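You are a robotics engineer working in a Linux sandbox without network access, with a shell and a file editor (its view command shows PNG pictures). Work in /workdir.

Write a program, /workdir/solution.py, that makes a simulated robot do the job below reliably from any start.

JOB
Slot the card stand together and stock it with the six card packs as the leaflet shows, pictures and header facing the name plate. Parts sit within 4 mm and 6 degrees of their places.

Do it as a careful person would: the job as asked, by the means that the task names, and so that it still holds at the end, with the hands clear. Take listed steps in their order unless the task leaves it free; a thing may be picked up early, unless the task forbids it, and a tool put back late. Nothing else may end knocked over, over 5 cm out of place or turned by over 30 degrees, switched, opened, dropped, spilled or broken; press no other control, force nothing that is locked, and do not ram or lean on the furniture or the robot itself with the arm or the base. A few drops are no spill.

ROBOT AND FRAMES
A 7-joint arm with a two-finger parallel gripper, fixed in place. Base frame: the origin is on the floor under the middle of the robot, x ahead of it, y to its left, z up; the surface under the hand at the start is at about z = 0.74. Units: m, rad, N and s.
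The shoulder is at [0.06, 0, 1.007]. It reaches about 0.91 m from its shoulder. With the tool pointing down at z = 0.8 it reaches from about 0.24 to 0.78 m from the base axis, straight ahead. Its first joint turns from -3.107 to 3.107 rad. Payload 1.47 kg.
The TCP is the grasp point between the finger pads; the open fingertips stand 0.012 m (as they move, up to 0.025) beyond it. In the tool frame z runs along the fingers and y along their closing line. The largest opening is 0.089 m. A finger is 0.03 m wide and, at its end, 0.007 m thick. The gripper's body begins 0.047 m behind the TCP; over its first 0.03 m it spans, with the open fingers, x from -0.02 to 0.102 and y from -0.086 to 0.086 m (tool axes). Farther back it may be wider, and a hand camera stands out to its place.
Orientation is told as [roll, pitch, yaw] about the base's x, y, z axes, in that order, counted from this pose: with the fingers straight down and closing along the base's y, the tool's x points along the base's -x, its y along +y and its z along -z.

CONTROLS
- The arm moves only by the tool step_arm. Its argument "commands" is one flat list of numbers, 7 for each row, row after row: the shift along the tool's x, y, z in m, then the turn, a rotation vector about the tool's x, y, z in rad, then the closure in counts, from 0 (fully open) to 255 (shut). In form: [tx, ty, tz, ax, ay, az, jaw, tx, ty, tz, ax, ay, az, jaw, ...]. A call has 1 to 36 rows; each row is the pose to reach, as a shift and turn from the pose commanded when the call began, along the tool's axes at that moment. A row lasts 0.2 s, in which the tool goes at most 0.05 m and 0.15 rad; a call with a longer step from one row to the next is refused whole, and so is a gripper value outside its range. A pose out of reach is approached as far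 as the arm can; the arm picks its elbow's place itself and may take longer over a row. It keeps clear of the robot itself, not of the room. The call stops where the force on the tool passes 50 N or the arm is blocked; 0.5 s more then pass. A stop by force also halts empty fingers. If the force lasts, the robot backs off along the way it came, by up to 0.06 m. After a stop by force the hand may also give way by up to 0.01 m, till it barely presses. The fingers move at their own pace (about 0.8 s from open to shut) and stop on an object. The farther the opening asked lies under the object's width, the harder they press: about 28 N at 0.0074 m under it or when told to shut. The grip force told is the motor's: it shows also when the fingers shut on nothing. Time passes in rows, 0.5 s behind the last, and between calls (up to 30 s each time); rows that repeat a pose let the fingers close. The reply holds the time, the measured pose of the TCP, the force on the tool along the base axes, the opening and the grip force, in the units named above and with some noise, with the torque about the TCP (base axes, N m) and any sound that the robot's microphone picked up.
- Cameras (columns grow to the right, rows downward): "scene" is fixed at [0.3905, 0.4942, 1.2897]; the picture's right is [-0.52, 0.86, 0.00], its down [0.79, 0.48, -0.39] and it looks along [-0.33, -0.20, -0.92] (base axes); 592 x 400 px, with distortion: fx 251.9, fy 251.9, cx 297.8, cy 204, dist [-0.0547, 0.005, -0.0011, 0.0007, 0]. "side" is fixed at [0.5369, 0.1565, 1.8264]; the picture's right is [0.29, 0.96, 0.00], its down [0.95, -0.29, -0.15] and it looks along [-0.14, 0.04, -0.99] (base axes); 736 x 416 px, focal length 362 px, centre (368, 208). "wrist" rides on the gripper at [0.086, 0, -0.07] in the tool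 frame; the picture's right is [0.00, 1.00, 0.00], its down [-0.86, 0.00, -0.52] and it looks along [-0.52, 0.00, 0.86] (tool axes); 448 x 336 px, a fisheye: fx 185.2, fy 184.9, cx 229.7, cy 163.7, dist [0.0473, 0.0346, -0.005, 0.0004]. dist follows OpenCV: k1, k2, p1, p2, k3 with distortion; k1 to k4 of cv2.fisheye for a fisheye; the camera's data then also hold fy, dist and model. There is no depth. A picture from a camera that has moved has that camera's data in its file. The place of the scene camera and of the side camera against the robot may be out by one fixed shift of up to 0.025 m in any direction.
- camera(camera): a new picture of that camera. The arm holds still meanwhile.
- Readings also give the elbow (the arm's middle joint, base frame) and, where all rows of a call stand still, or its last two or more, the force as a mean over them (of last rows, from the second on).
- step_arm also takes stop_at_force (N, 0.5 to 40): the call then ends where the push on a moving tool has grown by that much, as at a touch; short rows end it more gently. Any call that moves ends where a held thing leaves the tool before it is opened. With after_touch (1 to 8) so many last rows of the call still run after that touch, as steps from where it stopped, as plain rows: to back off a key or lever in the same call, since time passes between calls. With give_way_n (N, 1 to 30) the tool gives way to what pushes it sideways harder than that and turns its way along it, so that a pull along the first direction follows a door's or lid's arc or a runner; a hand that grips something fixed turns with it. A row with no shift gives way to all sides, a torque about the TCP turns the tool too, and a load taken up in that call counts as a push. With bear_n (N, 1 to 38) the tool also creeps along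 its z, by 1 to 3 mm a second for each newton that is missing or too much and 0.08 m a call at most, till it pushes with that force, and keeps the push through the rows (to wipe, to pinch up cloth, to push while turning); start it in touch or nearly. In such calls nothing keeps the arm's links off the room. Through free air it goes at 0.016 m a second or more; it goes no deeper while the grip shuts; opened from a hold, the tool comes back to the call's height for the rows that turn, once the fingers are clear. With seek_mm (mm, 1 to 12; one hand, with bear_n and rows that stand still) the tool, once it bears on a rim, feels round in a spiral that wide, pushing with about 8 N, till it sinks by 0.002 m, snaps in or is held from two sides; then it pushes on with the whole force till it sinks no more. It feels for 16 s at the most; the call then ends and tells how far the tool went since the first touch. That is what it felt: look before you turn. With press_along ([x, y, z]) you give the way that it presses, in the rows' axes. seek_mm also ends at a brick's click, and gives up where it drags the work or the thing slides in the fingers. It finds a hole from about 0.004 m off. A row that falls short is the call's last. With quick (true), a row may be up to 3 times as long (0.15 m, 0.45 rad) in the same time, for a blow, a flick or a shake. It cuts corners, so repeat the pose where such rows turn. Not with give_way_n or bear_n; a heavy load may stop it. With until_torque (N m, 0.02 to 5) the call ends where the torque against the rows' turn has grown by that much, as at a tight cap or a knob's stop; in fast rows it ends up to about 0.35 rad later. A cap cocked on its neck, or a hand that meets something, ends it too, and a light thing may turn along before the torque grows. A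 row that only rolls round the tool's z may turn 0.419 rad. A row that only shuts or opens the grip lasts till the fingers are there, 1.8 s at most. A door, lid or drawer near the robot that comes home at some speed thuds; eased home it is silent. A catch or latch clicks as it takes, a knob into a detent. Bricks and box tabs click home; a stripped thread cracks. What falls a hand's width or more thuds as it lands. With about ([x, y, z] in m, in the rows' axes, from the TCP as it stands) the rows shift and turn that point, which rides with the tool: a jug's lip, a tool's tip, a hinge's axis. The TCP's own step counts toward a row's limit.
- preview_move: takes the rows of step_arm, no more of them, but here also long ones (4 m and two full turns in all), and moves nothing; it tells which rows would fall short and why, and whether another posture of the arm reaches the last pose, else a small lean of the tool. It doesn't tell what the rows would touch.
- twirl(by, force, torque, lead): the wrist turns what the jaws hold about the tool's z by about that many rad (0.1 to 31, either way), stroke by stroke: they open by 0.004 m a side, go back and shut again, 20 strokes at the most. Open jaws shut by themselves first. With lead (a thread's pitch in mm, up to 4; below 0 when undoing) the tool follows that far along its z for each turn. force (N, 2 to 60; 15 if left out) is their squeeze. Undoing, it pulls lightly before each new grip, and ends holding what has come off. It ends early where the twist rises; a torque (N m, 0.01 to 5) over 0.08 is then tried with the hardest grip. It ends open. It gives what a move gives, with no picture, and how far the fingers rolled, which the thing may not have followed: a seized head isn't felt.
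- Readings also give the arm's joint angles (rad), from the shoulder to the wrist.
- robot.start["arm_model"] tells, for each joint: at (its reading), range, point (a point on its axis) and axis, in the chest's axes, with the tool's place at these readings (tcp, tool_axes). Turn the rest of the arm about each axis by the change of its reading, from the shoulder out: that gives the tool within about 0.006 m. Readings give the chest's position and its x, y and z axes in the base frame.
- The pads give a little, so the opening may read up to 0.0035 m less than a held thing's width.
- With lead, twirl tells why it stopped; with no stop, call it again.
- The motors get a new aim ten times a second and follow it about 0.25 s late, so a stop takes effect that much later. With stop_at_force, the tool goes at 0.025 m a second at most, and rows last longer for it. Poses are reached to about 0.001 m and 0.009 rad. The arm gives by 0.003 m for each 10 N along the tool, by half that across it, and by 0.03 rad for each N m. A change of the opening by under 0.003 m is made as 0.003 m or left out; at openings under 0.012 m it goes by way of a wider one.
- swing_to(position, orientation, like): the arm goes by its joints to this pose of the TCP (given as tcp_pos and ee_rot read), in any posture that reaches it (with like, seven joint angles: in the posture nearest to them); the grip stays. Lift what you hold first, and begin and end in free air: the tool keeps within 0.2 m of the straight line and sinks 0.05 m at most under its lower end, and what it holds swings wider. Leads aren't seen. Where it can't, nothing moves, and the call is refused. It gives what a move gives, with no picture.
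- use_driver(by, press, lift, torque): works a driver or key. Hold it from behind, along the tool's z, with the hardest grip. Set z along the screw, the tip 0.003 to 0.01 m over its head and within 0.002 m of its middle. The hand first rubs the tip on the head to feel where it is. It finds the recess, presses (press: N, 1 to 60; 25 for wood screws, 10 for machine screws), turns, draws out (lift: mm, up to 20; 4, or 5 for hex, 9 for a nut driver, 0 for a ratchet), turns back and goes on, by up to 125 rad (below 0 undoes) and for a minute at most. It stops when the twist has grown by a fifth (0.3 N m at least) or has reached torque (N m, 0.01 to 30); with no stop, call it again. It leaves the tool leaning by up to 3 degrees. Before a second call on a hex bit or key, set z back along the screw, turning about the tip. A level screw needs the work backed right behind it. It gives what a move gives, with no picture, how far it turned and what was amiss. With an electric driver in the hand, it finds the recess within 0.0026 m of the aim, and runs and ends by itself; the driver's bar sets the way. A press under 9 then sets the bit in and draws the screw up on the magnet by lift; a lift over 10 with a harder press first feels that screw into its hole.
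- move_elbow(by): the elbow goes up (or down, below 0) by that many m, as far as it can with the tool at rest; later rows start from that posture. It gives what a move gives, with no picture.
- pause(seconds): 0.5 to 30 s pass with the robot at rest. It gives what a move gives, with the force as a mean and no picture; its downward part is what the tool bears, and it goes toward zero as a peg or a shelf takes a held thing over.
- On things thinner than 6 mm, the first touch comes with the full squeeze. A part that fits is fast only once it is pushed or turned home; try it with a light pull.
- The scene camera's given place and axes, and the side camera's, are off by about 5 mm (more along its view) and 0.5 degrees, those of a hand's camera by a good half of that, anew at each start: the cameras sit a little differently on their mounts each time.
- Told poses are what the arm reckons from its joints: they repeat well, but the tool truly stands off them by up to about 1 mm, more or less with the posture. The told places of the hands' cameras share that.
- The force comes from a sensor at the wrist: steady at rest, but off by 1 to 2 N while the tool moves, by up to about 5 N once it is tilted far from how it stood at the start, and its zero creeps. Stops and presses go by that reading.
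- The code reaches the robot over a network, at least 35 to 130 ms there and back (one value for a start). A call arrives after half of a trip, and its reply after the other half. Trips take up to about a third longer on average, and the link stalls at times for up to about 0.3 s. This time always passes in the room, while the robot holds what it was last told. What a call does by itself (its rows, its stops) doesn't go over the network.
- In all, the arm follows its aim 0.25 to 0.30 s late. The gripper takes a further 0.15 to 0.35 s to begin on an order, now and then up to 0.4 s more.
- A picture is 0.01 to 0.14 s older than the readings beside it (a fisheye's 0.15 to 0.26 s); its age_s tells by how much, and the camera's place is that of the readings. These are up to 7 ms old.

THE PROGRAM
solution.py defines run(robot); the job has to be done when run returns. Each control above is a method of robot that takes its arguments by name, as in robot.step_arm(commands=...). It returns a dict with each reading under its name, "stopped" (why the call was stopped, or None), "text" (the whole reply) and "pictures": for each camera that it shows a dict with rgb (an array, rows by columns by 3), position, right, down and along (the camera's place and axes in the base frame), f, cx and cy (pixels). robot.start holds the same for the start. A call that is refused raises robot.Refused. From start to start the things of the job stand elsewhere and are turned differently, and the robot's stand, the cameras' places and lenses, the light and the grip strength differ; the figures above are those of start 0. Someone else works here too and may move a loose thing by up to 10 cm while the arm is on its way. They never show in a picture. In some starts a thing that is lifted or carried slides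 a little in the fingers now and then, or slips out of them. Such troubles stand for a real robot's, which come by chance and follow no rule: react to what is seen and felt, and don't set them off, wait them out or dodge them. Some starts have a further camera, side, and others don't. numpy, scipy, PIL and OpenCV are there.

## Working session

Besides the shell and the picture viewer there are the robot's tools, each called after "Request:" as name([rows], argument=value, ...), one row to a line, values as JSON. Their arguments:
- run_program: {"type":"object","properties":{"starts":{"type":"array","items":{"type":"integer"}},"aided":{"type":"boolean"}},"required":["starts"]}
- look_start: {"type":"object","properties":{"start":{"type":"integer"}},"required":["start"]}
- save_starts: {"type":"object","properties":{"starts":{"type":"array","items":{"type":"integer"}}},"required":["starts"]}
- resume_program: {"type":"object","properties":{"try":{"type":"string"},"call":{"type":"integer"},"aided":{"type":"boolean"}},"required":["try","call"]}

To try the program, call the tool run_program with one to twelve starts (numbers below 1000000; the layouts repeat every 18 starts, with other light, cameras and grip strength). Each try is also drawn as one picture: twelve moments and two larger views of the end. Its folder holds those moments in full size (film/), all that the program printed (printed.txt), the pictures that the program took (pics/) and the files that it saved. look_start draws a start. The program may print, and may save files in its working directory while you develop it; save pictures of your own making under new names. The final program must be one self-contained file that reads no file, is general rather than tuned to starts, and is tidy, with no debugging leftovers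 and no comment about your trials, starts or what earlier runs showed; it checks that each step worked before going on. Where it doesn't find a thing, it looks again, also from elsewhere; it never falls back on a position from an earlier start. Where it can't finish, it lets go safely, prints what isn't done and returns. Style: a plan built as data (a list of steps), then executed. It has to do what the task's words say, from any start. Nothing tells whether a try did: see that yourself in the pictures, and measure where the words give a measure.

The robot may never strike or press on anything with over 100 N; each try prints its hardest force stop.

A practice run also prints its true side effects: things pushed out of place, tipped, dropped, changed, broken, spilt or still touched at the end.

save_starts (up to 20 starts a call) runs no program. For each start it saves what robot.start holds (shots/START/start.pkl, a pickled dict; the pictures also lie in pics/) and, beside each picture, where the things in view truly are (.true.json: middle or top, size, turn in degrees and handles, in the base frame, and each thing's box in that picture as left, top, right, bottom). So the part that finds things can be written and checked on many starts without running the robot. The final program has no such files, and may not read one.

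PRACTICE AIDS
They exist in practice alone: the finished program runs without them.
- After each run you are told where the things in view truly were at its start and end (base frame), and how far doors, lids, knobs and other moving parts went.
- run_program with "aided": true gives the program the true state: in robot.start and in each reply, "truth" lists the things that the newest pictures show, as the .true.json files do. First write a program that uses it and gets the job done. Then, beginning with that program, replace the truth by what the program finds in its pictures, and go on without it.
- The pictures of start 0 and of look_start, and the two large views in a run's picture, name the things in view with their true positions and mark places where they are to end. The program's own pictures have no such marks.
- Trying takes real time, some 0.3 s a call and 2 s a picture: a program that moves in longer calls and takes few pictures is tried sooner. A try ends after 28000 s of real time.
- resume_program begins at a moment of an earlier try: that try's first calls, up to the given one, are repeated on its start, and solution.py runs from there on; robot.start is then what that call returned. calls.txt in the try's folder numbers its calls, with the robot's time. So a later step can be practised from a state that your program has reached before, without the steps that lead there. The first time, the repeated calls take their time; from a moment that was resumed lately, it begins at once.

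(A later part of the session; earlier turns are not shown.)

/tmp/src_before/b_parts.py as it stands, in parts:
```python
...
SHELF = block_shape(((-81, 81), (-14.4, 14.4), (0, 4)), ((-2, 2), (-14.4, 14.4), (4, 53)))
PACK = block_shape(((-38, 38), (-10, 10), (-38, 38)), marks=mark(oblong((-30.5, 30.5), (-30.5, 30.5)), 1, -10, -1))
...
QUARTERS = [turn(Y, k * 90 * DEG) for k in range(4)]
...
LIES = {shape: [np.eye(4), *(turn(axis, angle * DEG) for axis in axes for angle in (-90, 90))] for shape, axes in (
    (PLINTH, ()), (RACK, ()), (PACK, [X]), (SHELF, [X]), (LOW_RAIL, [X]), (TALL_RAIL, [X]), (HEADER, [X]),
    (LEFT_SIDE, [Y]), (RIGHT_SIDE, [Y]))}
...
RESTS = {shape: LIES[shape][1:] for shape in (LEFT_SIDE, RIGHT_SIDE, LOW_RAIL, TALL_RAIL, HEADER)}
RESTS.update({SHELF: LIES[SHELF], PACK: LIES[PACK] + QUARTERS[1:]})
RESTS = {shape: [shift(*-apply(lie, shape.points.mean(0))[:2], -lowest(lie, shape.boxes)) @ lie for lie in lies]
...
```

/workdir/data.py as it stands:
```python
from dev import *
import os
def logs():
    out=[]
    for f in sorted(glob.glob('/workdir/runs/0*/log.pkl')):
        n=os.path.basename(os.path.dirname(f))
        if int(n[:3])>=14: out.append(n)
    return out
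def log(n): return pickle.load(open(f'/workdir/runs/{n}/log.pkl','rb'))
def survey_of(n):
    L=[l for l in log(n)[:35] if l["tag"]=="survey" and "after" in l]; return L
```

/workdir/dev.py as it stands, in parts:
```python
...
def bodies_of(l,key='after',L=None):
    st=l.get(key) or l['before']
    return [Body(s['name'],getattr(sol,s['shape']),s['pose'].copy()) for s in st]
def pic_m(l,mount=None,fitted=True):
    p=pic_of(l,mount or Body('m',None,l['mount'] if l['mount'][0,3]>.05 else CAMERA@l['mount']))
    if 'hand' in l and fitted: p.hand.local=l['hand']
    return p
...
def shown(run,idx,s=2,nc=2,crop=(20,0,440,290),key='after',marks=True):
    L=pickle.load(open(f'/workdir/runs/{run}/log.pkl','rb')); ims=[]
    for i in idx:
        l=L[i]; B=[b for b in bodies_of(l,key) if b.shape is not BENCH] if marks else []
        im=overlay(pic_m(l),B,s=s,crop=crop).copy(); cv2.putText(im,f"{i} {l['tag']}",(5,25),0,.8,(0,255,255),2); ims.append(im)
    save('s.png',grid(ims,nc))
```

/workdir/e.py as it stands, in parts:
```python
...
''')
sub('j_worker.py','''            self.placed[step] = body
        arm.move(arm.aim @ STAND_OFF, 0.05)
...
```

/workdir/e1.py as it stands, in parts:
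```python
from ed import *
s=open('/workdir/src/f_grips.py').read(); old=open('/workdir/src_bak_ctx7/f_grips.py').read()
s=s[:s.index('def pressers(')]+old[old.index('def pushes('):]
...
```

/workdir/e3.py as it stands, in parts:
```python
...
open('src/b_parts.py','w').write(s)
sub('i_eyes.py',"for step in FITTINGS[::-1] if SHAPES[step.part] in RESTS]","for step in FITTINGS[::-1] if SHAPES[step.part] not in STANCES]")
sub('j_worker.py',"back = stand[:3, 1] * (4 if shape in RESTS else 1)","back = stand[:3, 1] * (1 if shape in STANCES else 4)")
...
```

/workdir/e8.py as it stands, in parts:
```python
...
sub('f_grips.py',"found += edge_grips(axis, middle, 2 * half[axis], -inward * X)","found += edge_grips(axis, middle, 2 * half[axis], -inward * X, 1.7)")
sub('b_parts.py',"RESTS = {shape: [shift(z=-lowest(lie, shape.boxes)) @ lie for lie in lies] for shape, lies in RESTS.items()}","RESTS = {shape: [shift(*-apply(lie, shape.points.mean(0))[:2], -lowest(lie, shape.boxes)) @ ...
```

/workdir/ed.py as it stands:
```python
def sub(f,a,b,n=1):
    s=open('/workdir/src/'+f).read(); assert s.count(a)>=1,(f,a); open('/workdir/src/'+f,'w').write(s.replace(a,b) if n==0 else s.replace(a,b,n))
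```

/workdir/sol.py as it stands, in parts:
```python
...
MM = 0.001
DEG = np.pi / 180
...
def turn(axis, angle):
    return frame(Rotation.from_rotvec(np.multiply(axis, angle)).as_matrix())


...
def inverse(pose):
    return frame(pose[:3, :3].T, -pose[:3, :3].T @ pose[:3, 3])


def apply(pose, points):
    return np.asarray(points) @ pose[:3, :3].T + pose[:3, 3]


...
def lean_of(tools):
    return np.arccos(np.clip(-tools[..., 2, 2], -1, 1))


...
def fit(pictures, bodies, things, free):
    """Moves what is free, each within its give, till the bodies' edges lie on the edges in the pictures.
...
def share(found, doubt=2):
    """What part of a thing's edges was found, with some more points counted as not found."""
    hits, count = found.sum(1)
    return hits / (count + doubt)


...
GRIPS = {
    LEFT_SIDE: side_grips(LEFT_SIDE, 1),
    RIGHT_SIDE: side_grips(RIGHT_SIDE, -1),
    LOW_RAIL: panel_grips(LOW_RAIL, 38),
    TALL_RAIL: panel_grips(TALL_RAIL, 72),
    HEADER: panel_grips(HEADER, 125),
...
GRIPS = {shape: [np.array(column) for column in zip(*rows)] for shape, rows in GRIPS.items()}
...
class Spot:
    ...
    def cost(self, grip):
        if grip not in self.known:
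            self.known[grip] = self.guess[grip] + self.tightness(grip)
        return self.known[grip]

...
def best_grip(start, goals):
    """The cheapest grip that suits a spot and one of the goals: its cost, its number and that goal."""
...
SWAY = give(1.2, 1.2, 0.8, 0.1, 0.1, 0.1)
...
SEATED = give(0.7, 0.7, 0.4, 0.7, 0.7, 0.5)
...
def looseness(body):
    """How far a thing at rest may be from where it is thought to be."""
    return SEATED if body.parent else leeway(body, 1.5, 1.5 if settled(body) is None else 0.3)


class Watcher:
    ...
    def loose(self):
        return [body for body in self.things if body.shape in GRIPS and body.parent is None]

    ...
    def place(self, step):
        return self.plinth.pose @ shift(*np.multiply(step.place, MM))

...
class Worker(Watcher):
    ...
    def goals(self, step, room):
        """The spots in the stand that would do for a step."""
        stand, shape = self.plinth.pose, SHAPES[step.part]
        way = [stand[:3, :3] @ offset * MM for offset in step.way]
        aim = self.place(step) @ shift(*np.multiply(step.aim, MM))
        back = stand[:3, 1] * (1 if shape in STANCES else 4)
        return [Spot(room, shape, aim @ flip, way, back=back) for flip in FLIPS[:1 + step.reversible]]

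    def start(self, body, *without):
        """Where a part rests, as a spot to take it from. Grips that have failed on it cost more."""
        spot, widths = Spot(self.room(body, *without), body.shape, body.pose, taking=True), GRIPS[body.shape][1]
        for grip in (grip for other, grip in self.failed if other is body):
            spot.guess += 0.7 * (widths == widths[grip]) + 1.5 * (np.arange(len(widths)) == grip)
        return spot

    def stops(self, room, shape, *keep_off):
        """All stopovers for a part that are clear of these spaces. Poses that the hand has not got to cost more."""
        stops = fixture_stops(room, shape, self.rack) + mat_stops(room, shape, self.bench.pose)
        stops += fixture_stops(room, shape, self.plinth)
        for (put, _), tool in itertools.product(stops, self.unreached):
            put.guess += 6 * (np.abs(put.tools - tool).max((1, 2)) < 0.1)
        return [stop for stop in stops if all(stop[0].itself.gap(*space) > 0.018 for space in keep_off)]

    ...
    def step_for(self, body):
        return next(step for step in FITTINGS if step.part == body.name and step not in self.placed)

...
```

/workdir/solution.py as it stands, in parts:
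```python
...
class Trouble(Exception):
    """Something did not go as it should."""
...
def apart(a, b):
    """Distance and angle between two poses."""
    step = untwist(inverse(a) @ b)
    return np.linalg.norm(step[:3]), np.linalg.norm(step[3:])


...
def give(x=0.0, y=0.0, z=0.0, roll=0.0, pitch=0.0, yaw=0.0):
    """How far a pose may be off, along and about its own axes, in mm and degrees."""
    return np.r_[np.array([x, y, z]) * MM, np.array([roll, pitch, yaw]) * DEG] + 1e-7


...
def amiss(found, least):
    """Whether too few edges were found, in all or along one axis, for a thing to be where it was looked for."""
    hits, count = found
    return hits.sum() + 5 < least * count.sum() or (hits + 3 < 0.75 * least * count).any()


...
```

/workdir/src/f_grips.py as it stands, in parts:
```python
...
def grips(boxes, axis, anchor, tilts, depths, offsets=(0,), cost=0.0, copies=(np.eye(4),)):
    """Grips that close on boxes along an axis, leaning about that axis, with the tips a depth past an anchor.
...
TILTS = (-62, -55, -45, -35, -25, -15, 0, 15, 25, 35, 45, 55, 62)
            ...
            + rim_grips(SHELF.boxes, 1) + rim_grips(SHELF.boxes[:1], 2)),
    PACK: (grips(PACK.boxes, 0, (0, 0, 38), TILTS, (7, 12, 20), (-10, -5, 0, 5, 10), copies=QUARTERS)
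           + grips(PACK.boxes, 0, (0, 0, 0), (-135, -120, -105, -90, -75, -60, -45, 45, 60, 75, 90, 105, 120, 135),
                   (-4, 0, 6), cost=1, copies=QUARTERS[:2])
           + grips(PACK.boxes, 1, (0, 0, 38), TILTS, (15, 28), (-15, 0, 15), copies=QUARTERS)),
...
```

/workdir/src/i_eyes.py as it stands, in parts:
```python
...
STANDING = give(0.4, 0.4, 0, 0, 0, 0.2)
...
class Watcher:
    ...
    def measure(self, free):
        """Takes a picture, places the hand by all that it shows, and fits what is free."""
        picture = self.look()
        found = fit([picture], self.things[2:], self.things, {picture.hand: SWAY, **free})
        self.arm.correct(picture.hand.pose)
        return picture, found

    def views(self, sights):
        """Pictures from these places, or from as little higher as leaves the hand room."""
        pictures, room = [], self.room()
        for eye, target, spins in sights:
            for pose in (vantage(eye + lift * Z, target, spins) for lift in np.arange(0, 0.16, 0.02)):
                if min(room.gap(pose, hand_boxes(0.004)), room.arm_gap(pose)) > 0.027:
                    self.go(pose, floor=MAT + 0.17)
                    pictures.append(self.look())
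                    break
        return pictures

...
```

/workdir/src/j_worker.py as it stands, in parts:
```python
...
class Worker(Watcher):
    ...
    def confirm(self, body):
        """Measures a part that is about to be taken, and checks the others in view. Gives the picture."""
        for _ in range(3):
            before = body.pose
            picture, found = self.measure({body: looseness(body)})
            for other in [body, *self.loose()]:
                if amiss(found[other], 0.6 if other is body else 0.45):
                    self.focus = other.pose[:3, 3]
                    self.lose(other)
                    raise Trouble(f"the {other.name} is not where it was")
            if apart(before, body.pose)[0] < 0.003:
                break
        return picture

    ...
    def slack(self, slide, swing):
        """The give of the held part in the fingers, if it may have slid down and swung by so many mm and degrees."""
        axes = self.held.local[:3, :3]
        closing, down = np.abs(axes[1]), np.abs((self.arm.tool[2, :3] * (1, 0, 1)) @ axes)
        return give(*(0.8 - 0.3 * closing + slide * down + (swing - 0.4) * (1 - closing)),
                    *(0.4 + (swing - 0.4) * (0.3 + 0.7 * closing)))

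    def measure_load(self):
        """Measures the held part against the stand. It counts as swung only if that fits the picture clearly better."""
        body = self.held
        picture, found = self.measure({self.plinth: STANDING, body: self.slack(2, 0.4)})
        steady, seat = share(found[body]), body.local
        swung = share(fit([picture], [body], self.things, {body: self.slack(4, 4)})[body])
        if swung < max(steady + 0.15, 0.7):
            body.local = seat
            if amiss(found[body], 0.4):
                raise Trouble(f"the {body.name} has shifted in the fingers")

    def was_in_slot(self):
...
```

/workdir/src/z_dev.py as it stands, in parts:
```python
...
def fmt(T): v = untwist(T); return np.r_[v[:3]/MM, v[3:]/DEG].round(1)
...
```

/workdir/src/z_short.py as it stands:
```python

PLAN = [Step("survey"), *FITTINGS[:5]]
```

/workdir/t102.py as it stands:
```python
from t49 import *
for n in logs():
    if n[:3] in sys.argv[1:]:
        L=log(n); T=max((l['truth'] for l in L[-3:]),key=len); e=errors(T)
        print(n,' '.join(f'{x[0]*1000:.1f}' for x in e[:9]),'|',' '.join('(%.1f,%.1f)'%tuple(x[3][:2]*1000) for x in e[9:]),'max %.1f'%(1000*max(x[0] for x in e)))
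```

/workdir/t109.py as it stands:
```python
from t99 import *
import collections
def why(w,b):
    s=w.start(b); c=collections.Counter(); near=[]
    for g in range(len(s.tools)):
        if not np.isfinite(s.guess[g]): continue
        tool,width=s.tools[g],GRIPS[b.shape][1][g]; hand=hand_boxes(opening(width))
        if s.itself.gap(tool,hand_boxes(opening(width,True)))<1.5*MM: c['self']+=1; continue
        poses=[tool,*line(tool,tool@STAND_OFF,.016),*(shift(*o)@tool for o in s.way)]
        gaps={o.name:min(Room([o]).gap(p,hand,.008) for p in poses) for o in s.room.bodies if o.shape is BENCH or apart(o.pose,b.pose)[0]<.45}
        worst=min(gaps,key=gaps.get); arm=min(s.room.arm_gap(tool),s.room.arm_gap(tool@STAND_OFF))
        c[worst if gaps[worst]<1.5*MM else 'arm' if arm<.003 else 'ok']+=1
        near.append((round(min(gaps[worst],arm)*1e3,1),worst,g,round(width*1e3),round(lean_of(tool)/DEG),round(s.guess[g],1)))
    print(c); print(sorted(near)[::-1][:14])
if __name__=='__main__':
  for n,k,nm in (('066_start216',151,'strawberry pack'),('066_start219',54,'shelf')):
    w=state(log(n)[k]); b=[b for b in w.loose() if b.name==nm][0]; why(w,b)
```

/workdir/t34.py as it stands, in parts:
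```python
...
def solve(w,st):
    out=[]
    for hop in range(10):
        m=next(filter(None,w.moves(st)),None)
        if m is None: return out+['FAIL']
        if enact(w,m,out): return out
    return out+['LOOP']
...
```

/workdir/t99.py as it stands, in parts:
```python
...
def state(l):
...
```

```bash
cd /workdir && cat > t108.py <<'E'
from t99 import *
import time
for n,k,nm in (('066_start216',151,'strawberry pack'),('066_start219',54,'shelf')):
    w=state(log(n)[k]); b=[b for b in w.loose() if b.name==nm][0]; st=w.step_for(b)
    s=w.start(b); goals=w.goals(st,s.room); stops=w.stops(s.room,b.shape)
    print(n,len(stops),'direct',best_grip(s,goals)[0],'self',best_grip(s,[s])[:2])
    first=[best_grip(s,[p])[0] for p,_ in stops]; second=[best_grip(t,goals)[0] for _,t in stops]
    print('start->stop',np.isfinite(first).sum(),min(first),'stop->goal',np.isfinite(second).sum(),min(second))
    ok=[(round(GRIPS[b.shape][2][g]+goals[0].cost(g),1),g,round(GRIPS[b.shape][1][g]*1e3),round(lean_of(goals[0].tools[g])/DEG)) for g in range(len(s.tools)) if np.isfinite(goals[0].guess[g]) and np.isfinite(goals[0].cost(g))]
    print('goal grips',len(ok),sorted(ok)[:10])
    t=time.time(); print(solve(w,st),time.time()-t)
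    print([(x.part,x.place,fmt(inverse(w.place(x))@o.pose)) for x,o in w.placed.items()][-5:])
E
python3 t108.py
```

```text
{'l': 982, 'r': 982, 'low': 998, 'tall': 1046, 'head': 838, 'shelf': 1766, 'pack': 2224}
[0.0719, 0.0719, 0.0719, 0.076, 0.0203, 0.0049, 0.0049, 0.0049, 0.0049]
066_start216 432 direct inf self (inf, None)
start->stop 0 inf stop->goal 94 2.8723427896266482
goal grips 16 [(np.float64(2.9), 740, 76, 0), (np.float64(3.1), 744, 76, 0), (np.float64(3.6), 628, 76, 15), (np.float64(3.6), 852, 76, 15), (np.float64(3.7), 748, 76, 0), (np.float64(3.8), 856, 76, 15), (np.float64(4.2), 860, 76, 15), (np.float64(4.5), 964, 76, 25), (np.float64(4.6), 736, 76, 0), (np.float64(4.8), 968, 76, 25)]
['FAIL'] 50.34304189682007
[('rose pack', (-42, 35, 117), array([-1.4 ,  1.07,  0.72,  0.2 ,  0.26,  0.26])), ('rose pack', (42, 35, 117), array([ 0.41,  0.21,  0.7 , -0.18, -0.01,  0.17])), ('sunflower pack', (-42, 0, 83), array([-1.74, -1.  ,  0.72, -0.09,  0.15,  0.03])), ('sunflower pack', (42, 0, 83), array([ 1.72,  2.79,  0.67, -1.22,  0.02,  1.42])), ('strawberry pack', (-42, -35, 49), array([-2.1 ,  1.55,  0.3 , -0.49,  0.1 ,  0.36]))]
066_start219 194 direct inf self (np.float64(4.366697061077474), np.int64(861))
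start->stop 0 inf stop->goal 74 2.6524464026545234
goal grips 35 [(np.float64(2.7), 246, 4, 0), (np.float64(2.7), 247, 4, 0), (np.float64(3.0), 251, 4, 0), (np.float64(3.5), 241, 4, 0), (np.float64(3.5), 252, 4, 0), (np.float64(3.7), 242, 4, 0), (np.float64(4.6), 212, 4, 15), (np.float64(5.1), 207, 4, 15), (np.float64(5.1), 280, 4, 15), (np.float64(5.1), 284, 4, 15)]
['FAIL'] 69.43794846534729
[('tall rail', (0, -17.5, 2.7), array([  -0.04,    0.06,    0.19,   -0.27,   -0.06, -179.96])), ('tall rail', (0, 17.5, 36.7), array([ 0.24,  0.07, -1.03, -0.04,  0.41, -0.09])), ('header', (0, 52.5, 70.7), array([ 0.27,  0.29, -0.05, -0.56, -0.01,  0.45])), ('shelf', (0, 35, 74), array([-0.22,  1.29,  1.31,  0.39, -0.11, -0.08])), ('shelf', (0, 0, 40), array([ 0.3 ,  1.42,  1.16, -0.48, -0.08,  0.49]))]
```

```bash
cd /workdir && python3 - <<'E'
from ed import sub
sub('f_grips.py',"""    PACK: (grips(PACK.boxes, 0, (0, 0, 38), TILTS, (7, 12, 20), (-10, -5, 0, 5, 10), copies=QUARTERS)
""","""    PACK: (grips(PACK.boxes, 0, (0, 0, 38), TILTS, (7, 12, 20), (-10, -5, 0, 5, 10), copies=QUARTERS)
           + grips(PACK.boxes, 0, (0, 0, 38), TILTS, (12, 20), (-19, -15, 15, 19), cost=3, copies=QUARTERS)
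""")
sub('b_parts.py',"RESTS.update({SHELF: LIES[SHELF], PACK: LIES[PACK] + QUARTERS[1:]})","RESTS.update({SHELF: LIES[SHELF] + [turn(Y, angle * DEG) for angle in (-148.2, 148.2)],\n              PACK: LIES[PACK] + QUARTERS[1:]})")
E
sed -i 's/gaps={o.name:/gaps={o.name+str(id(o))[-4:]:/' t109.py; python3 t108.py | cut -c1-400; python3 t109.py | cut -c1-900
```

```text
{'l': 982, 'r': 982, 'low': 998, 'tall': 1046, 'head': 838, 'shelf': 1766, 'pack': 2704}
[0.0719, 0.0719, 0.0719, 0.076, 0.0203, 0.0049, 0.0049, 0.0049, 0.0049]
066_start216 432 direct 8.767770166023297 self (np.float64(5.725222201216012), np.int64(1812))
start->stop 91 5.966205655886948 stop->goal 94 2.8723427896266482
goal grips 20 [(np.float64(2.9), 740, 76, 0), (np.float64(3.1), 744, 76, 0), (np.float64(3.6), 628, 76, 15), (np.float64(3.6), 852, 76, 15), (np.float64(3.7), 748, 76, 0), (np.float64(3.8), 856, 76, 15), (np.float64(4.2), 860, 76, 15), (np.float64(4.5), 964, 76, 25), (np.float64(4.6), 736, 76, 0), (np.float64(4.8), 968, 76, 25)]
['str w76 9>15'] 22.066917419433594
[('rose pack', (42, 35, 117), array([ 0.41,  0.21,  0.7 , -0.18, -0.01,  0.17])), ('sunflower pack', (-42, 0, 83), array([-1.74, -1.  ,  0.72, -0.09,  0.15,  0.03])), ('sunflower pack', (42, 0, 83), array([ 1.72,  2.79,  0.67, -1.22,  0.02,  1.42])), ('strawberry pack', (-42, -35, 49), array([-2.1 ,  1.55,  0.3 , -0.49,  0.1 ,  0.36])), ('strawberry pack', (42, -35, 49), array([ 1. ,  0. ,  2.5, -
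066_start219 336 direct inf self (np.float64(4.366697061077474), np.int64(861))
start->stop 132 4.381963897098645 stop->goal 74 2.6524464026545234
goal grips 35 [(np.float64(2.7), 246, 4, 0), (np.float64(2.7), 247, 4, 0), (np.float64(3.0), 251, 4, 0), (np.float64(3.5), 241, 4, 0), (np.float64(3.5), 252, 4, 0), (np.float64(3.7), 242, 4, 0), (np.float64(4.6), 212, 4, 15), (np.float64(5.1), 207, 4, 15), (np.float64(5.1), 280, 4, 15), (np.float64(5.1), 284, 4, 15)]
['she w29 3>13 to [-306.  123.]', 'she w4 63>60 to [-300.  128.]', 'she w4 28>62 to [-145.  -15.]', 'she w4 0>0'] 36.00036692619324
[('tall rail', (0, 17.5, 36.7), array([ 0.24,  0.07, -1.03, -0.04,  0.41, -0.09])), ('header', (0, 52.5, 70.7), array([ 0.27,  0.29, -0.05, -0.56, -0.01,  0.45])), ('shelf', (0, 35, 74), array([-0.22,  1.29,  1.31,  0.39, -0.11, -0.08])), ('shelf', (0, 0, 40), array([ 0.3 ,  1.42,  1.16, -0.48, -0.08,  0.49])), ('shelf', (0, -35, 6), array([ 0. ,  0.8,  0. , -0. , -0. ,  0. ]))]
{'l': 982, 'r': 982, 'low': 998, 'tall': 1046, 'head': 838, 'shelf': 1766, 'pack': 2704}
[0.0719, 0.0719, 0.0719, 0.076, 0.0203, 0.0049, 0.0049, 0.0049, 0.0049]
Counter({'sunflower pack6224': 156, 'rose pack8640': 108, 'header3088': 99, 'rose pack5456': 37, 'strawberry pack1664': 18, 'ok': 16, 'tall rail3312': 15, 'sunflower pack5968': 14, 'right side3360': 14})
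[(np.float64(8.0), 'sunflower pack6224', 1756, 76, 9, np.float64(0.0)), (8.0, 'bench4864', 1836, 76, 11, np.float64(0.1)), (8.0, 'bench4864', 1800, 76, 1, np.float64(0.0)), (np.float64(7.9), 'strawberry pack1664', 1772, 76, 9, np.float64(0.0)), (np.float64(6.5), 'strawberry pack1664', 1812, 76, 1, np.float64(0.0)), (np.float64(5.7), 'sunflower pack6224', 1796, 76, 1, np.float64(0.0)), (np.float64(4.5), 'sunflower pack6224', 1832, 76, 11, np.float64(0.1)), (np.float64(4.3), 'strawberry pack1664', 1868, 76, 21, np.float64(0.2)), (np.float64(4.3), 'strawberry pack1664', 1848, 76, 21, np.float64(1.1)), (np.float64(4.0), 'sunflower pack6224', 1768, 76, 9, np.float64(0.0)), (np.float64(4.0), 'sunflower pack6224', 1752, 76, 9, np.float64(0.0)), (np.float64(3.3), 'sunflower pack6224', 1864, 76, 21, np.float64(0.2)), (np.float64(3.3), 'sunflower pack6224', 1852, 76, 21, np.float64(1.0)), (np.floa
Counter({'ok': 89, 'self': 80, 'header2448': 77, 'bench5888': 15, 'tall rail3792': 6, 'low rail3248': 4, 'tall rail9056': 3, 'rack3120': 3, 'shelf1888': 1})
[(8.0, 'bench5888', 981, 29, 58, np.float64(12.5)), (8.0, 'bench5888', 980, 29, 58, np.float64(12.3)), (8.0, 'bench5888', 977, 29, 58, np.float64(12.9)), (8.0, 'bench5888', 973, 29, 58, np.float64(13.4)), (8.0, 'bench5888', 972, 29, 58, np.float64(13.2)), (8.0, 'bench5888', 969, 29, 58, np.float64(13.8)), (8.0, 'bench5888', 968, 29, 58, np.float64(13.6)), (8.0, 'bench5888', 965, 29, 58, np.float64(14.2)), (8.0, 'bench5888', 964, 29, 58, np.float64(14.1)), (8.0, 'bench5888', 961, 29, 58, np.float64(14.7)), (8.0, 'bench5888', 953, 29, 43, np.float64(9.7)), (8.0, 'bench5888', 952, 29, 43, np.float64(9.6)), (8.0, 'bench5888', 949, 29, 43, np.float64(10.1)), (8.0, 'bench5888', 948, 29, 43, np.float64(10.0))]
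```

```bash
cd /workdir && sed -n '/take header/p' runs/066_start217/detail.txt | cut -c1-200; sleep 2; python3 - <<'E'
from data import *
shown('066_start217',[31,43,44,32],2,2)
E
```

```text
31 t228 take header 0.41/42 d[0.0 1.0 0.0 -2.2 0.0 -0.2] hand[-0.6 -0.9 0.6] 
35 t255 take header 0.46/44 d[0.2 1.2 0.0 -2.4 0.3 -0.4] hand[-0.4 -0.2 0.8] 
39 t280 take header 0.44/43 d[0.1 1.1 0.0 -2.5 0.1 0.2] hand[-0.4 -0.1 0.9] 
43 t306 take header 0.64/42 d[0.0 1.2 0.1 -2.5 0.1 -0.5] hand[0.0 -0.3 0.5] 
44 t311 take header 0.93/56 d[-0.4 0.0 0.1 -0.1 -0.1 0.1] hand[-0.3 -0.5 0.9] 
```

View /workdir/v/s.png

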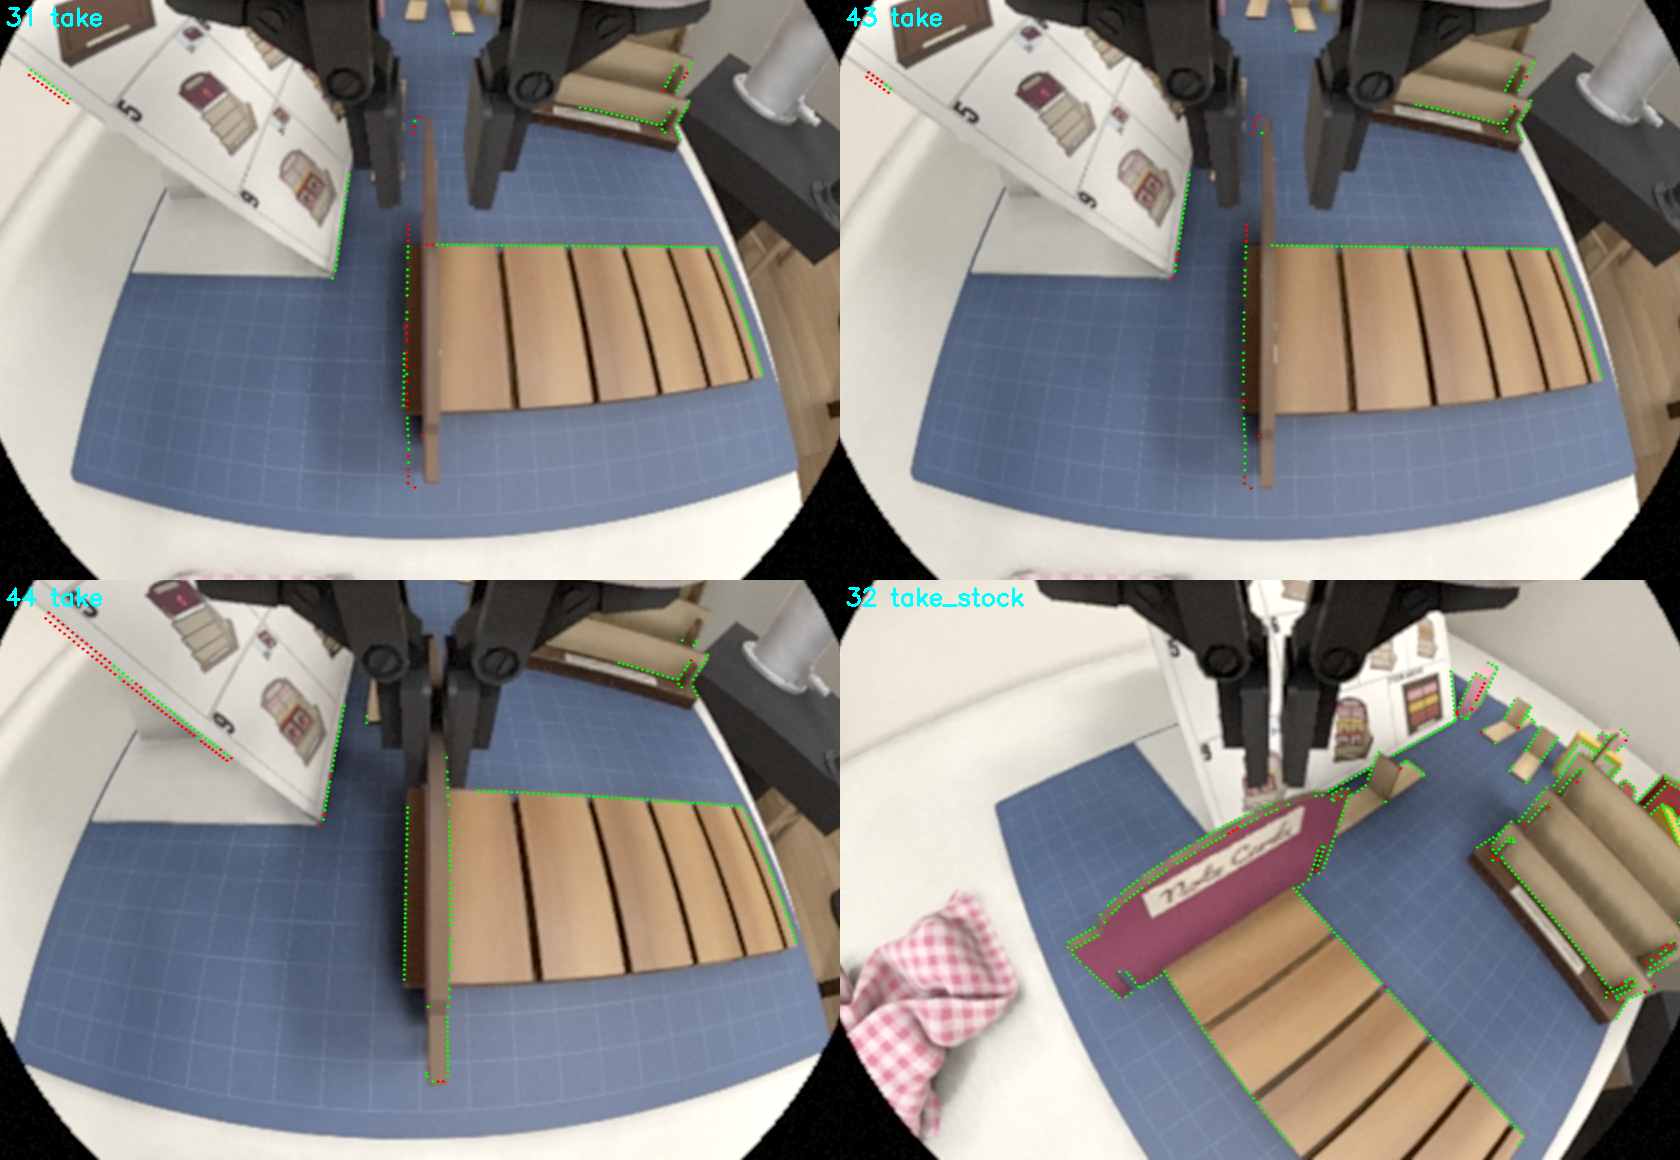

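```bash
cd /workdir; cat src/c_camera.py
```

```text
# ---------------------------------------------------------------- pictures

LENS_CIRCLE = 222
EDGE_NOISE = 0.8
PROFILE_STEP = 0.25


class Picture:
    """A picture in linear light, with its lens, the hand that took it and the camera's mount on that hand."""

    def __init__(self, data, mount, width):
        self.rgb = data["rgb"].astype(np.float32) ** 2 / 255
        axes = np.array([data["right"], data["down"], data["along"]]).T
        told = frame(Rotation.from_matrix(axes).as_matrix(), data["position"])
        self.hand, self.mount, self.width = Body("hand", None, told @ inverse(CAMERA)), mount, width
        self.focal = np.array([data["f"], data.get("fy", data["f"])])
        self.centre = np.array([data["cx"], data["cy"]])
        self.dist = data["dist"]
        spots = self.grid()[60:280:7, 70:380:7].reshape(-1, 2)
        self.grain = np.percentile(edge_profiles(self, spots, np.tile((0.6, 0.8), (len(spots), 1)), PROFILE_STEP), 45)

    @property
    def pose(self):
        return self.hand.pose @ self.mount.local

    def bend(self, angle):
        k, a2 = self.dist, angle * angle
        return angle * (1 + a2 * (k[0] + a2 * (k[1] + a2 * (k[2] + a2 * k[3]))))

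    def pixels(self, local):
        """Pixels of points given in the camera's frame."""
        off = np.hypot(local[..., 0], local[..., 1]) + 1e-12
        return local[..., :2] * (self.bend(np.arctan2(off, local[..., 2])) / off)[..., None] * self.focal + self.centre

    def project(self, points):
        return self.pixels(apply(inverse(self.pose), points))

    def grid(self):
        return np.stack(np.indices(self.rgb.shape[:2])[::-1], axis=-1)

    def rays(self):
        """The direction of each pixel, in the base frame."""
        plane, angles = (self.grid() - self.centre) / self.focal, np.linspace(0, 1.5, 200)
        angle = np.interp(np.linalg.norm(plane, axis=-1, keepdims=True), self.bend(angles), angles)
        return np.dstack([unit(plane) * np.sin(angle), np.cos(angle)]) @ self.pose[:3, :3].T

    def inside(self, pixels, margin=3):
        framed = (pixels > margin) & (pixels < np.array(self.rgb.shape[1::-1]) - 1 - margin)
        return framed.all(-1) & (np.linalg.norm(pixels - self.centre, axis=-1) < LENS_CIRCLE - margin)


def sample(image, pixels, method=cv2.INTER_LINEAR):
    grid = pixels.astype(np.float32).reshape(-1, pixels.shape[-2], 2)
    values = cv2.remap(image, grid, None, method)
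    return values.reshape(pixels.shape[:-1] + image.shape[2:])


def hidden(eye, points, pose, boxes, grow=0.0):
    """Which points lie behind one of the boxes, seen from the eye."""
    back = inverse(pose)
    start = apply(back, points)
    way = apply(back, eye) - start
    way = np.where(np.abs(way) < 1e-9, 1e-9, way)[:, None]
    middle = (boxes[:, 0] - start[:, None]) / way
    half = (boxes[:, 1] + grow) / np.abs(way)
    return (np.maximum((middle - half).max(-1), 0) < np.minimum((middle + half).min(-1), 1)).any(-1)


def in_view(picture, points, things):
    """Which points neither the hand nor one of these things hides."""
    eye, shows = picture.pose[:3, 3], np.ones(len(points), bool)
    points = points + 0.004 * unit(eye - points)
    blockers = [(body.pose, body.shape.boxes, MM) for body in things if body.shape is not BENCH]
    for pose, boxes, grow in [(picture.hand.pose, hand_boxes(picture.width)[:-2], 2 * MM), *blockers]:
        if shows.any():
            shows[shows] = ~hidden(eye, points[shows], pose, boxes, grow)
    return shows


def give(x=0.0, y=0.0, z=0.0, roll=0.0, pitch=0.0, yaw=0.0):
    """How far a pose may be off, along and about its own axes, in mm and degrees."""
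    return np.r_[np.array([x, y, z]) * MM, np.array([roll, pitch, yaw]) * DEG] + 1e-7


def clear_edges(picture, body, things):
    """The edge points of a body that the picture shows well: their numbers, pixels and normals."""
    shape, pose, eye = body.shape, body.pose, picture.pose[:3, 3]
    to_camera = inverse(picture.pose) @ pose
    pixels = picture.pixels(apply(to_camera, shape.points))
    along = picture.pixels(apply(to_camera, shape.points + EDGE_SPACING * shape.tangents)) - pixels
    stride = np.ceil(2.2 / np.linalg.norm(along, axis=1).clip(1e-3)).astype(int)
    index = np.flatnonzero(picture.inside(pixels, 6) & (stride < 12) & (shape.order % stride == 0))
    points, normals = shape.points[index], unit(along)[:, ::-1] * (1, -1)
    facing = np.einsum("nkj,nj->nk", shape.normals[index], apply(inverse(pose), eye) - points) > 0
    spread = picture.pixels(apply(to_camera, points[:, None] + shape.across[index])) - pixels[index, None]
    spread = np.abs(np.einsum("nkj,nj->nk", spread, normals[index])) * facing
    index = index[(spread >= 2.4).any(1) & ~((spread > 0.35) & (spread < 2.4)).any(1)]
    raised = apply(pose, shape.points + 0.3 * MM * shape.normals.sum(1))
    index = index[~hidden(eye, raised[index], pose, shape.boxes)]
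    index = index[in_view(picture, raised[index], [other for other in things if other is not body])]
    return index, pixels[index], normals[index]


def edge_profiles(picture, pixels, normals, reach):
    """How strong a colour step there is at each offset from the pixels, along their normals."""
    count = int(reach / PROFILE_STEP) + 3
    lines = pixels[:, None] + PROFILE_STEP * np.arange(-count, count + 1)[:, None] * normals[:, None]
    sideways = (normals[:, ::-1] * (1, -1))[:, None]
    colours = sum(sample(picture.rgb, lines + k * sideways, cv2.INTER_CUBIC) for k in (-1, 0, 1)) / 3
    slope = colours[:, 6:] - colours[:, :-6]
    grey = slope.mean(-1, keepdims=True)
    level = 1.6 * cv2.blur(colours.mean(-1), (21, 1))[:, 3:-3].clip(0) + 4
    return np.sqrt(grey[..., 0] ** 2 + 1.5 * ((slope - grey) ** 2).sum(-1)) / level


def nearest_edges(profiles):
    """The likeliest edge in each profile: its offset and its strength."""
    left, middle, right = profiles[:, :-2], profiles[:, 1:-1], profiles[:, 2:]
    at = PROFILE_STEP * (np.arange(middle.shape[1]) - middle.shape[1] // 2)
    rank = np.sqrt(middle) * np.exp(-(at / at[-1]) ** 2) * ((middle >= left) & (middle > right))
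    rows, best = np.arange(len(profiles)), rank.argmax(1)
    left, middle, right = left[rows, best], middle[rows, best], right[rows, best]
    fine = 0.5 * (left - right) / np.minimum(left - 2 * middle + right, -1e-6)
    return at[best] + PROFILE_STEP * fine.clip(-0.8, 0.8), middle * (rank[rows, best] > 0)


def edge_slopes(picture, body, index, normals, movers):
    """The pixels of edge points, and how far each goes along its normal with each shift and turn of each mover."""
    back = inverse(picture.pose)
    local = apply(back @ body.pose, body.shape.points[index])
    pixels = picture.pixels(local)
    slope = ((picture.pixels(local[:, None] + 1e-5 * np.eye(3)) - pixels[:, None]) * normals[:, None]).sum(-1) / 1e-5
    rows = np.zeros((len(index), len(movers), 6))
    links = [(link, back @ link.pose, 1) for link in body.chain()]
    for link, pose, sign in [*links, (picture.hand, back @ picture.hand.pose, -1), (picture.mount, np.eye(4), -1)]:
        if link in movers:
            both = np.hstack([slope @ pose[:3, :3], np.cross(local - pose[:3, 3], slope) @ pose[:3, :3]])
            rows[:, movers.index(link)] += sign * both
    return pixels, rows


def best_move(profiles, offsets, slopes):
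    """The move, in units of its give, that brings the most points onto edges; found by narrowing samples."""
    random = np.random.default_rng(0)
    spread = np.percentile(np.linalg.norm(slopes, axis=1), 80)
    tries, size = np.vstack([np.zeros(6), 1.2 * random.normal(size=(900, 6))]), 1.0
    while True:
        blur = int(0.3 * size * spread / PROFILE_STEP)
        table = cv2.dilate(profiles / (profiles + 0.1), np.ones((1, 2 * blur + 1)))
        at = ((offsets + tries @ slopes.T) / PROFILE_STEP + table.shape[1] / 2).astype(int).clip(0, table.shape[1] - 1)
        best = tries[np.argsort(0.15 * (tries ** 2).sum(1) - table[np.arange(len(table)), at].sum(1))[:20]]
        if size * spread < 0.7:
            return best[0]
        size *= 0.4
        tries = np.vstack([best, np.repeat(best, 20, axis=0) + size * random.normal(size=(400, 6))])


def fit(pictures, bodies, things, free):
    """Moves what is free, each within its give, till the bodies' edges lie on the edges in the pictures.

    Gives, for each body, how many edge points were found and how many should show, for the edges along each axis.
    """
    movers, sigma = list(free), np.array(list(free.values()))
    total = np.zeros_like(sigma)

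    def visible():
        sights = [(picture, body, *clear_edges(picture, body, things)) for picture in pictures for body in bodies]
        return [sight for sight in sights if len(sight[2])]

    def advance(step):
        total[:] += step
        for mover, part in zip(movers, step * sigma):
            mover.local = mover.local @ twist(part)

    sights = visible()
    if sights and movers:
        slopes = sigma * np.vstack([edge_slopes(p, body, index, normals, movers)[1]
                                    for p, body, index, _, normals in sights])
        spread = np.linalg.norm(slopes, axis=2)
        reach = min(3 * np.percentile(np.linalg.norm(spread, axis=1), 99) + 2, 40)
        profiles = np.vstack([edge_profiles(p, pixels, normals, reach) for p, _, _, pixels, normals in sights])
        step = np.zeros_like(sigma)
        for k in np.flatnonzero(spread.max(0) > 1):
            mine = spread[:, k] > 1e-3
            step[k] = best_move(profiles[mine], np.einsum("nmj,mj->n", slopes[mine], step), slopes[mine, k])
        advance(step)
    for reach in (3, 2, 1.75)[:3 if movers else 1]:
        matches, found = [], {body: np.zeros((2, 3)) for body in bodies}
        for picture, body, index, pixels, normals in visible():
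            offset, strength = nearest_edges(edge_profiles(picture, pixels, normals, reach))
            weight = np.clip((strength - 1.2 * picture.grain) / 0.1, 0, 1)
            hits = (strength > 2.5 * picture.grain) & (np.abs(offset) < 1)
            axes = np.abs(body.shape.tangents[index]).argmax(1)
            found[body] += np.bincount(axes, hits, 3), np.bincount(axes, None, 3)
            matches.append((picture, body, index, pixels + offset[:, None] * normals, normals, weight))
        for scale in np.geomspace(reach / 2, reach / 4.5, 3 if movers else 0):
            matrix, vector = np.eye(total.size), -total.ravel()
            for picture, body, index, target, normals, weight in matches:
                pixels, rows = edge_slopes(picture, body, index, normals, movers)
                rows, miss = (rows * sigma).reshape(len(index), -1), ((target - pixels) * normals).sum(1)
                trust = weight / (1 + (miss / scale) ** 2) ** 2 / EDGE_NOISE ** 2
                matrix += rows.T @ (rows * trust[:, None])
                vector += rows.T @ (trust * miss)
            advance(np.linalg.solve(matrix, vector).reshape(total.shape))
    return found


def share(found, doubt=2):
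    """What part of a thing's edges was found, with some more points counted as not found."""
    hits, count = found.sum(1)
    return hits / (count + doubt)


def amiss(found, least):
    """Whether too few edges were found, in all or along one axis, for a thing to be where it was looked for."""
    hits, count = found
    return hits.sum() + 5 < least * count.sum() or (hits + 3 < 0.75 * least * count).any()
```

```bash
cd /workdir && cat > t110.py <<'E'
from data import *
runs=[n for n in logs() if int(n[:3])>=int(sys.argv[1])]
rows=[]
for n in runs:
    L=log(n)
    for k,l in enumerate(L):
        if l['tag']!='take' or 'index' not in l or l['before'][l['index']]['held']: continue
        i=l['index']; s=l['before'][i]
        d=fmt(inverse(s['pose'])@l['after'][i]['pose'])
        shape=getattr(sol,s['shape']); jump=np.linalg.norm(apply(l['after'][i]['pose'],shape.points)-apply(s['pose'],shape.points),axis=1).max()/MM
        if jump<2.5: continue
        res=[]
        for f in (1,.3):
            B=bodies_of(l,'before'); b=B[i]; p=pic_m(l,fitted=False); p.hand.local=l['hand'] if f<1 else p.hand.local
            g=(SEATED if s['parent'] else looseness(b))*f
            fo=fit([p],B[2:],B,{p.hand:SWAY,b:g}) if f==1 else fit([p],[b],B,{b:g})
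            res.append((share(fo[b]),fo[b][1].sum(),np.linalg.norm(apply(b.pose,shape.points)-apply(s['pose'],shape.points),axis=1).max()/MM))
        print(n,k,s['name'],s['parent'],' | '.join(f'{a:.2f}/{c:.0f} {j:.1f}mm' for a,c,j in res),'<<<' if res[1][0]>res[0][0]+.05 else '',flush=True)
E
python3 t110.py 60 > o1.txt; wc -l o1.txt; grep -e '<<<' -e rack o1.txt | head -70
```

```text
13 o1.txt
064_start204 22 right side rack 0.86/86 5.5mm | 0.30/158 0.3mm 
066_start217 31 header rack 0.41/42 5.8mm | 0.95/54 0.9mm <<<
066_start217 35 header None 0.46/44 6.6mm | 0.97/65 0.5mm <<<
066_start217 39 header None 0.44/43 6.6mm | 0.97/63 0.4mm <<<
066_start217 43 header None 0.64/42 6.9mm | 0.95/114 0.7mm <<<
```

```bash
cd /workdir && python3 - <<'E'
from ed import sub
sub('i_eyes.py','''    def views(self, sights):''','''    def refit(self, picture, body, found, start, slack):
        """Fits a body anew from a start and with another give. Keeps that only if it suits the picture far better."""
        first, body.local = body.local, start
        second = fit([picture], [body], self.things, {body: slack})[body]
        if share(second) >= max(share(found) + 0.15, 0.7):
            return second
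        body.local = first
        return found

    def views(self, sights):''')
sub('j_worker.py','''            before = body.pose
            picture, found = self.measure({body: looseness(body)})
            for other''','''            before, slack = body.local, looseness(body)
            picture, found = self.measure({body: slack})
            found[body] = self.refit(picture, body, found[body], before, 0.3 * slack)
            for other''')
sub('j_worker.py',"if apart(before, body.pose)[0] < 0.003:","if apart(before, body.local)[0] < 0.003:")
sub('j_worker.py','''        """Measures the held part against the stand. It counts as swung only if that fits the picture clearly better."""
        body = self.held
        picture, found = self.measure({self.plinth: STANDING, body: self.slack(2, 0.4)})
        steady, seat = share(found[body]), body.local
        swung = share(fit([picture], [body], self.things, {body: self.slack(4, 4)})[body])
        if swung < max(steady + 0.15, 0.7):
            body.local = seat
            if amiss(found[body], 0.4):
                raise Trouble(f"the {body.name} has shifted in the fingers")
''','''        """Measures the held part against the stand, first as hanging steady, then as having swung."""
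        body = self.held
        picture, found = self.measure({self.plinth: STANDING, body: self.slack(2, 0.4)})
        if amiss(self.refit(picture, body, found[body], body.local, self.slack(4, 4)), 0.4):
            raise Trouble(f"the {body.name} has shifted in the fingers")
''')
E
awk 'length>120' src/[a-y]_*.py; python3 mkresume.py 066_start216 150; ./build.sh z_dev.py z_resume.py
```

```text
['547 1191.3 s camera\n']
```

Request:
resume_program(try="066_start216", call=547, aided=true)

```text
start 216: the program ran to its end; ended at 1264 s after 30 calls; force stops 0; side effects: none; picture: runs/067_start216/film.png
truly, at the start (base frame, m): stand plinth middle [0.458, 0.323, 0.755], turned 149.0 degrees; stepped side middle [0.274, 0.508, 0.824], turned -135.0 degrees; stepped side middle [0.318, 0.552, 0.824], turned -135.0 degrees; low rail middle [0.178, 0.411, 0.771], turned -45.0 degrees; tall rail middle [0.21, 0.443, 0.788], turned -45.0 degrees; tall rail middle [0.241, 0.475, 0.788], turned -45.0 degrees; header panel middle [0.354, 0.589, 0.814], turned -45.0 degrees; divided shelf middle [0.675, 0.202, 0.772], turned -45.0 degrees; strawberry card pack middle [0.537, 0.148, 0.784], turned -42.0 degrees; strawberry card pack middle [0.574, 0.021, 0.784], turned -49.0 degrees; divided shelf middle [0.807, 0.273, 0.772], turned 7.0 degrees; sunflower card pack middle [0.665, 0.114, 0.784], turned -42.0 degrees; sunflower card pack middle [0.653, 0.047, 0.784], turned -71.0 degrees; divided shelf middle [0.539, 0.42, 0.772], turned -45.0 degrees; rose card pack middle [0.583, 0.195, 0.784], turned -42.0 degrees; rose card pack middle [0.581, -0.047, 0.784], turned -58.0 degrees
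truly, at the end (base frame, m): stand plinth middle [0.458, 0.323, 0.755], turned 149.0 degrees; stepped side middle [0.527, 0.281, 0.825], turned 149.0 degrees; stepped side middle [0.389, 0.364, 0.825], turned 149.0 degrees; low rail middle [0.485, 0.367, 0.786], turned -31.0 degrees; tall rail middle [0.467, 0.337, 0.803], turned -31.0 degrees; tall rail middle [0.449, 0.307, 0.837], turned -31.0 degrees; header panel middle [0.431, 0.278, 0.897], turned 149.0 degrees; divided shelf middle [0.44, 0.292, 0.864], turned 149.0 degrees; strawberry card pack middle [0.513, 0.329, 0.813], turned 149.0 degrees; strawberry card pack middle [0.438, 0.375, 0.813], turned 149.0 degrees; divided shelf middle [0.476, 0.352, 0.796], turned -31.0 degrees; sunflower card pack middle [0.496, 0.301, 0.847], turned 149.0 degrees; sunflower card pack middle [0.42, 0.344, 0.847], turned 150.0 degrees; divided shelf middle [0.457, 0.322, 0.83], turned -31.0 degrees; rose card pack middle [0.404, 0.315, 0.881], turned 149.0 degrees; rose card pack middle [0.477, 0.27, 0.881], turned 149.0 degrees
The stand is built and stocked.
 | worst 2.1
```

```bash
cd /workdir && python3 t102.py 067 | tail -3; python3 t102.py 066 | tail -13; python3 mkresume.py 066_start219 53; printf '\nPLAN = [Step("survey"), *FITTINGS[:9]]\n' > src/z_short.py; ./build.sh z_dev.py z_resume.py z_short.py
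```

```text
067_start216 0.8 1.3 1.0 1.0 1.0 0.3 1.1 1.5 1.1 | (-1.6,0.6) (0.2,-0.3) (-1.9,-0.7) (1.4,1.6) (-2.1,1.5) (1.9,0.7) max 2.6
066_start212 0.2 0.2 1.0 0.9 0.4 0.6 1.5 1.1 1.0 | (-1.4,0.4) (0.4,0.9) (-1.0,-0.9) (0.2,0.4) (-0.9,-0.1) (0.8,0.4) max 1.5
066_start213 0.9 0.7 0.3 0.6 0.9 0.3 0.9 1.1 1.5 | (0.3,1.1) (1.1,1.1) (-1.8,0.0) (1.1,0.7) (-1.8,1.1) (1.8,-0.4) max 2.1
066_start214 1.1 0.5 0.6 0.6 1.2 1.1 1.1 1.1 1.5 | (0.0,0.0) (1.0,0.0) (-1.0,1.0) (1.0,0.0) (-2.0,2.0) (-0.0,-0.0) max 2.8
066_start215 0.1 1.1 1.1 1.1 1.2 0.5 0.5 1.1 1.5 | (-0.9,0.3) (0.7,-0.3) (-1.6,-0.3) (1.6,0.3) (-2.1,0.5) (0.3,0.5) max 2.2
066_start216 0.2 1.3 0.3 1.0 1.0 0.3 1.1 1.5 1.1 | (-1.6,0.6) (0.2,-0.3) (-1.9,-0.7) (1.7,2.9) (-2.1,1.5) (-1.8,3.1) max 25.3
066_start217 0.4 1.3 0.4 0.7 0.5 1.0 0.9 1.1 1.3 | (-0.7,-0.4) (0.4,1.4) (-2.8,0.3) (0.6,0.2) (-0.5,-0.0) (0.9,-1.0) max 2.8
066_start218 0.9 0.9 0.3 0.6 0.8 0.3 0.9 1.5 1.2 | (0.3,1.1) (1.8,0.4) (-0.4,0.0) (1.8,0.0) (-0.4,1.1) (1.1,0.4) max 1.9
066_start219 0.7 0.9 0.3 0.6 0.9 0.9 1.4 1.5 49.5 | (238.6,-196.2) (154.6,-196.2) (363.7,-9.2) (279.7,-9.2) (231.5,-20.2) (147.5,-20.2) max 369.3
066_start220 1.6 0.6 0.7 1.0 1.3 0.8 2.5 2.1 1.3 | (0.8,1.1) (2.5,1.0) (-0.2,1.7) (2.7,-0.0) (-0.5,1.5) (1.7,0.6) max 2.7
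066_start221 0.4 1.0 0.7 1.0 1.3 1.0 1.8 2.3 2.0 | (-1.9,0.9) (0.5,-0.7) (-2.3,-0.3) (0.5,-1.1) (-2.3,1.6) (-0.8,0.3) max 2.8
066_start222 0.8 1.3 0.3 0.3 0.3 0.3 1.1 1.1 0.5 | (-0.2,0.3) (1.0,0.2) (-1.0,-0.2) (1.0,0.2) (-0.7,1.2) (1.1,0.2) max 1.4
066_start223 1.6 0.7 0.8 1.3 1.0 1.6 2.0 2.3 1.5 | (-0.1,1.3) (1.6,0.2) (-0.5,0.1) (1.2,-0.9) (-0.7,1.8) (0.9,-0.6) max 2.3
['192 425.4 s camera\n']
```

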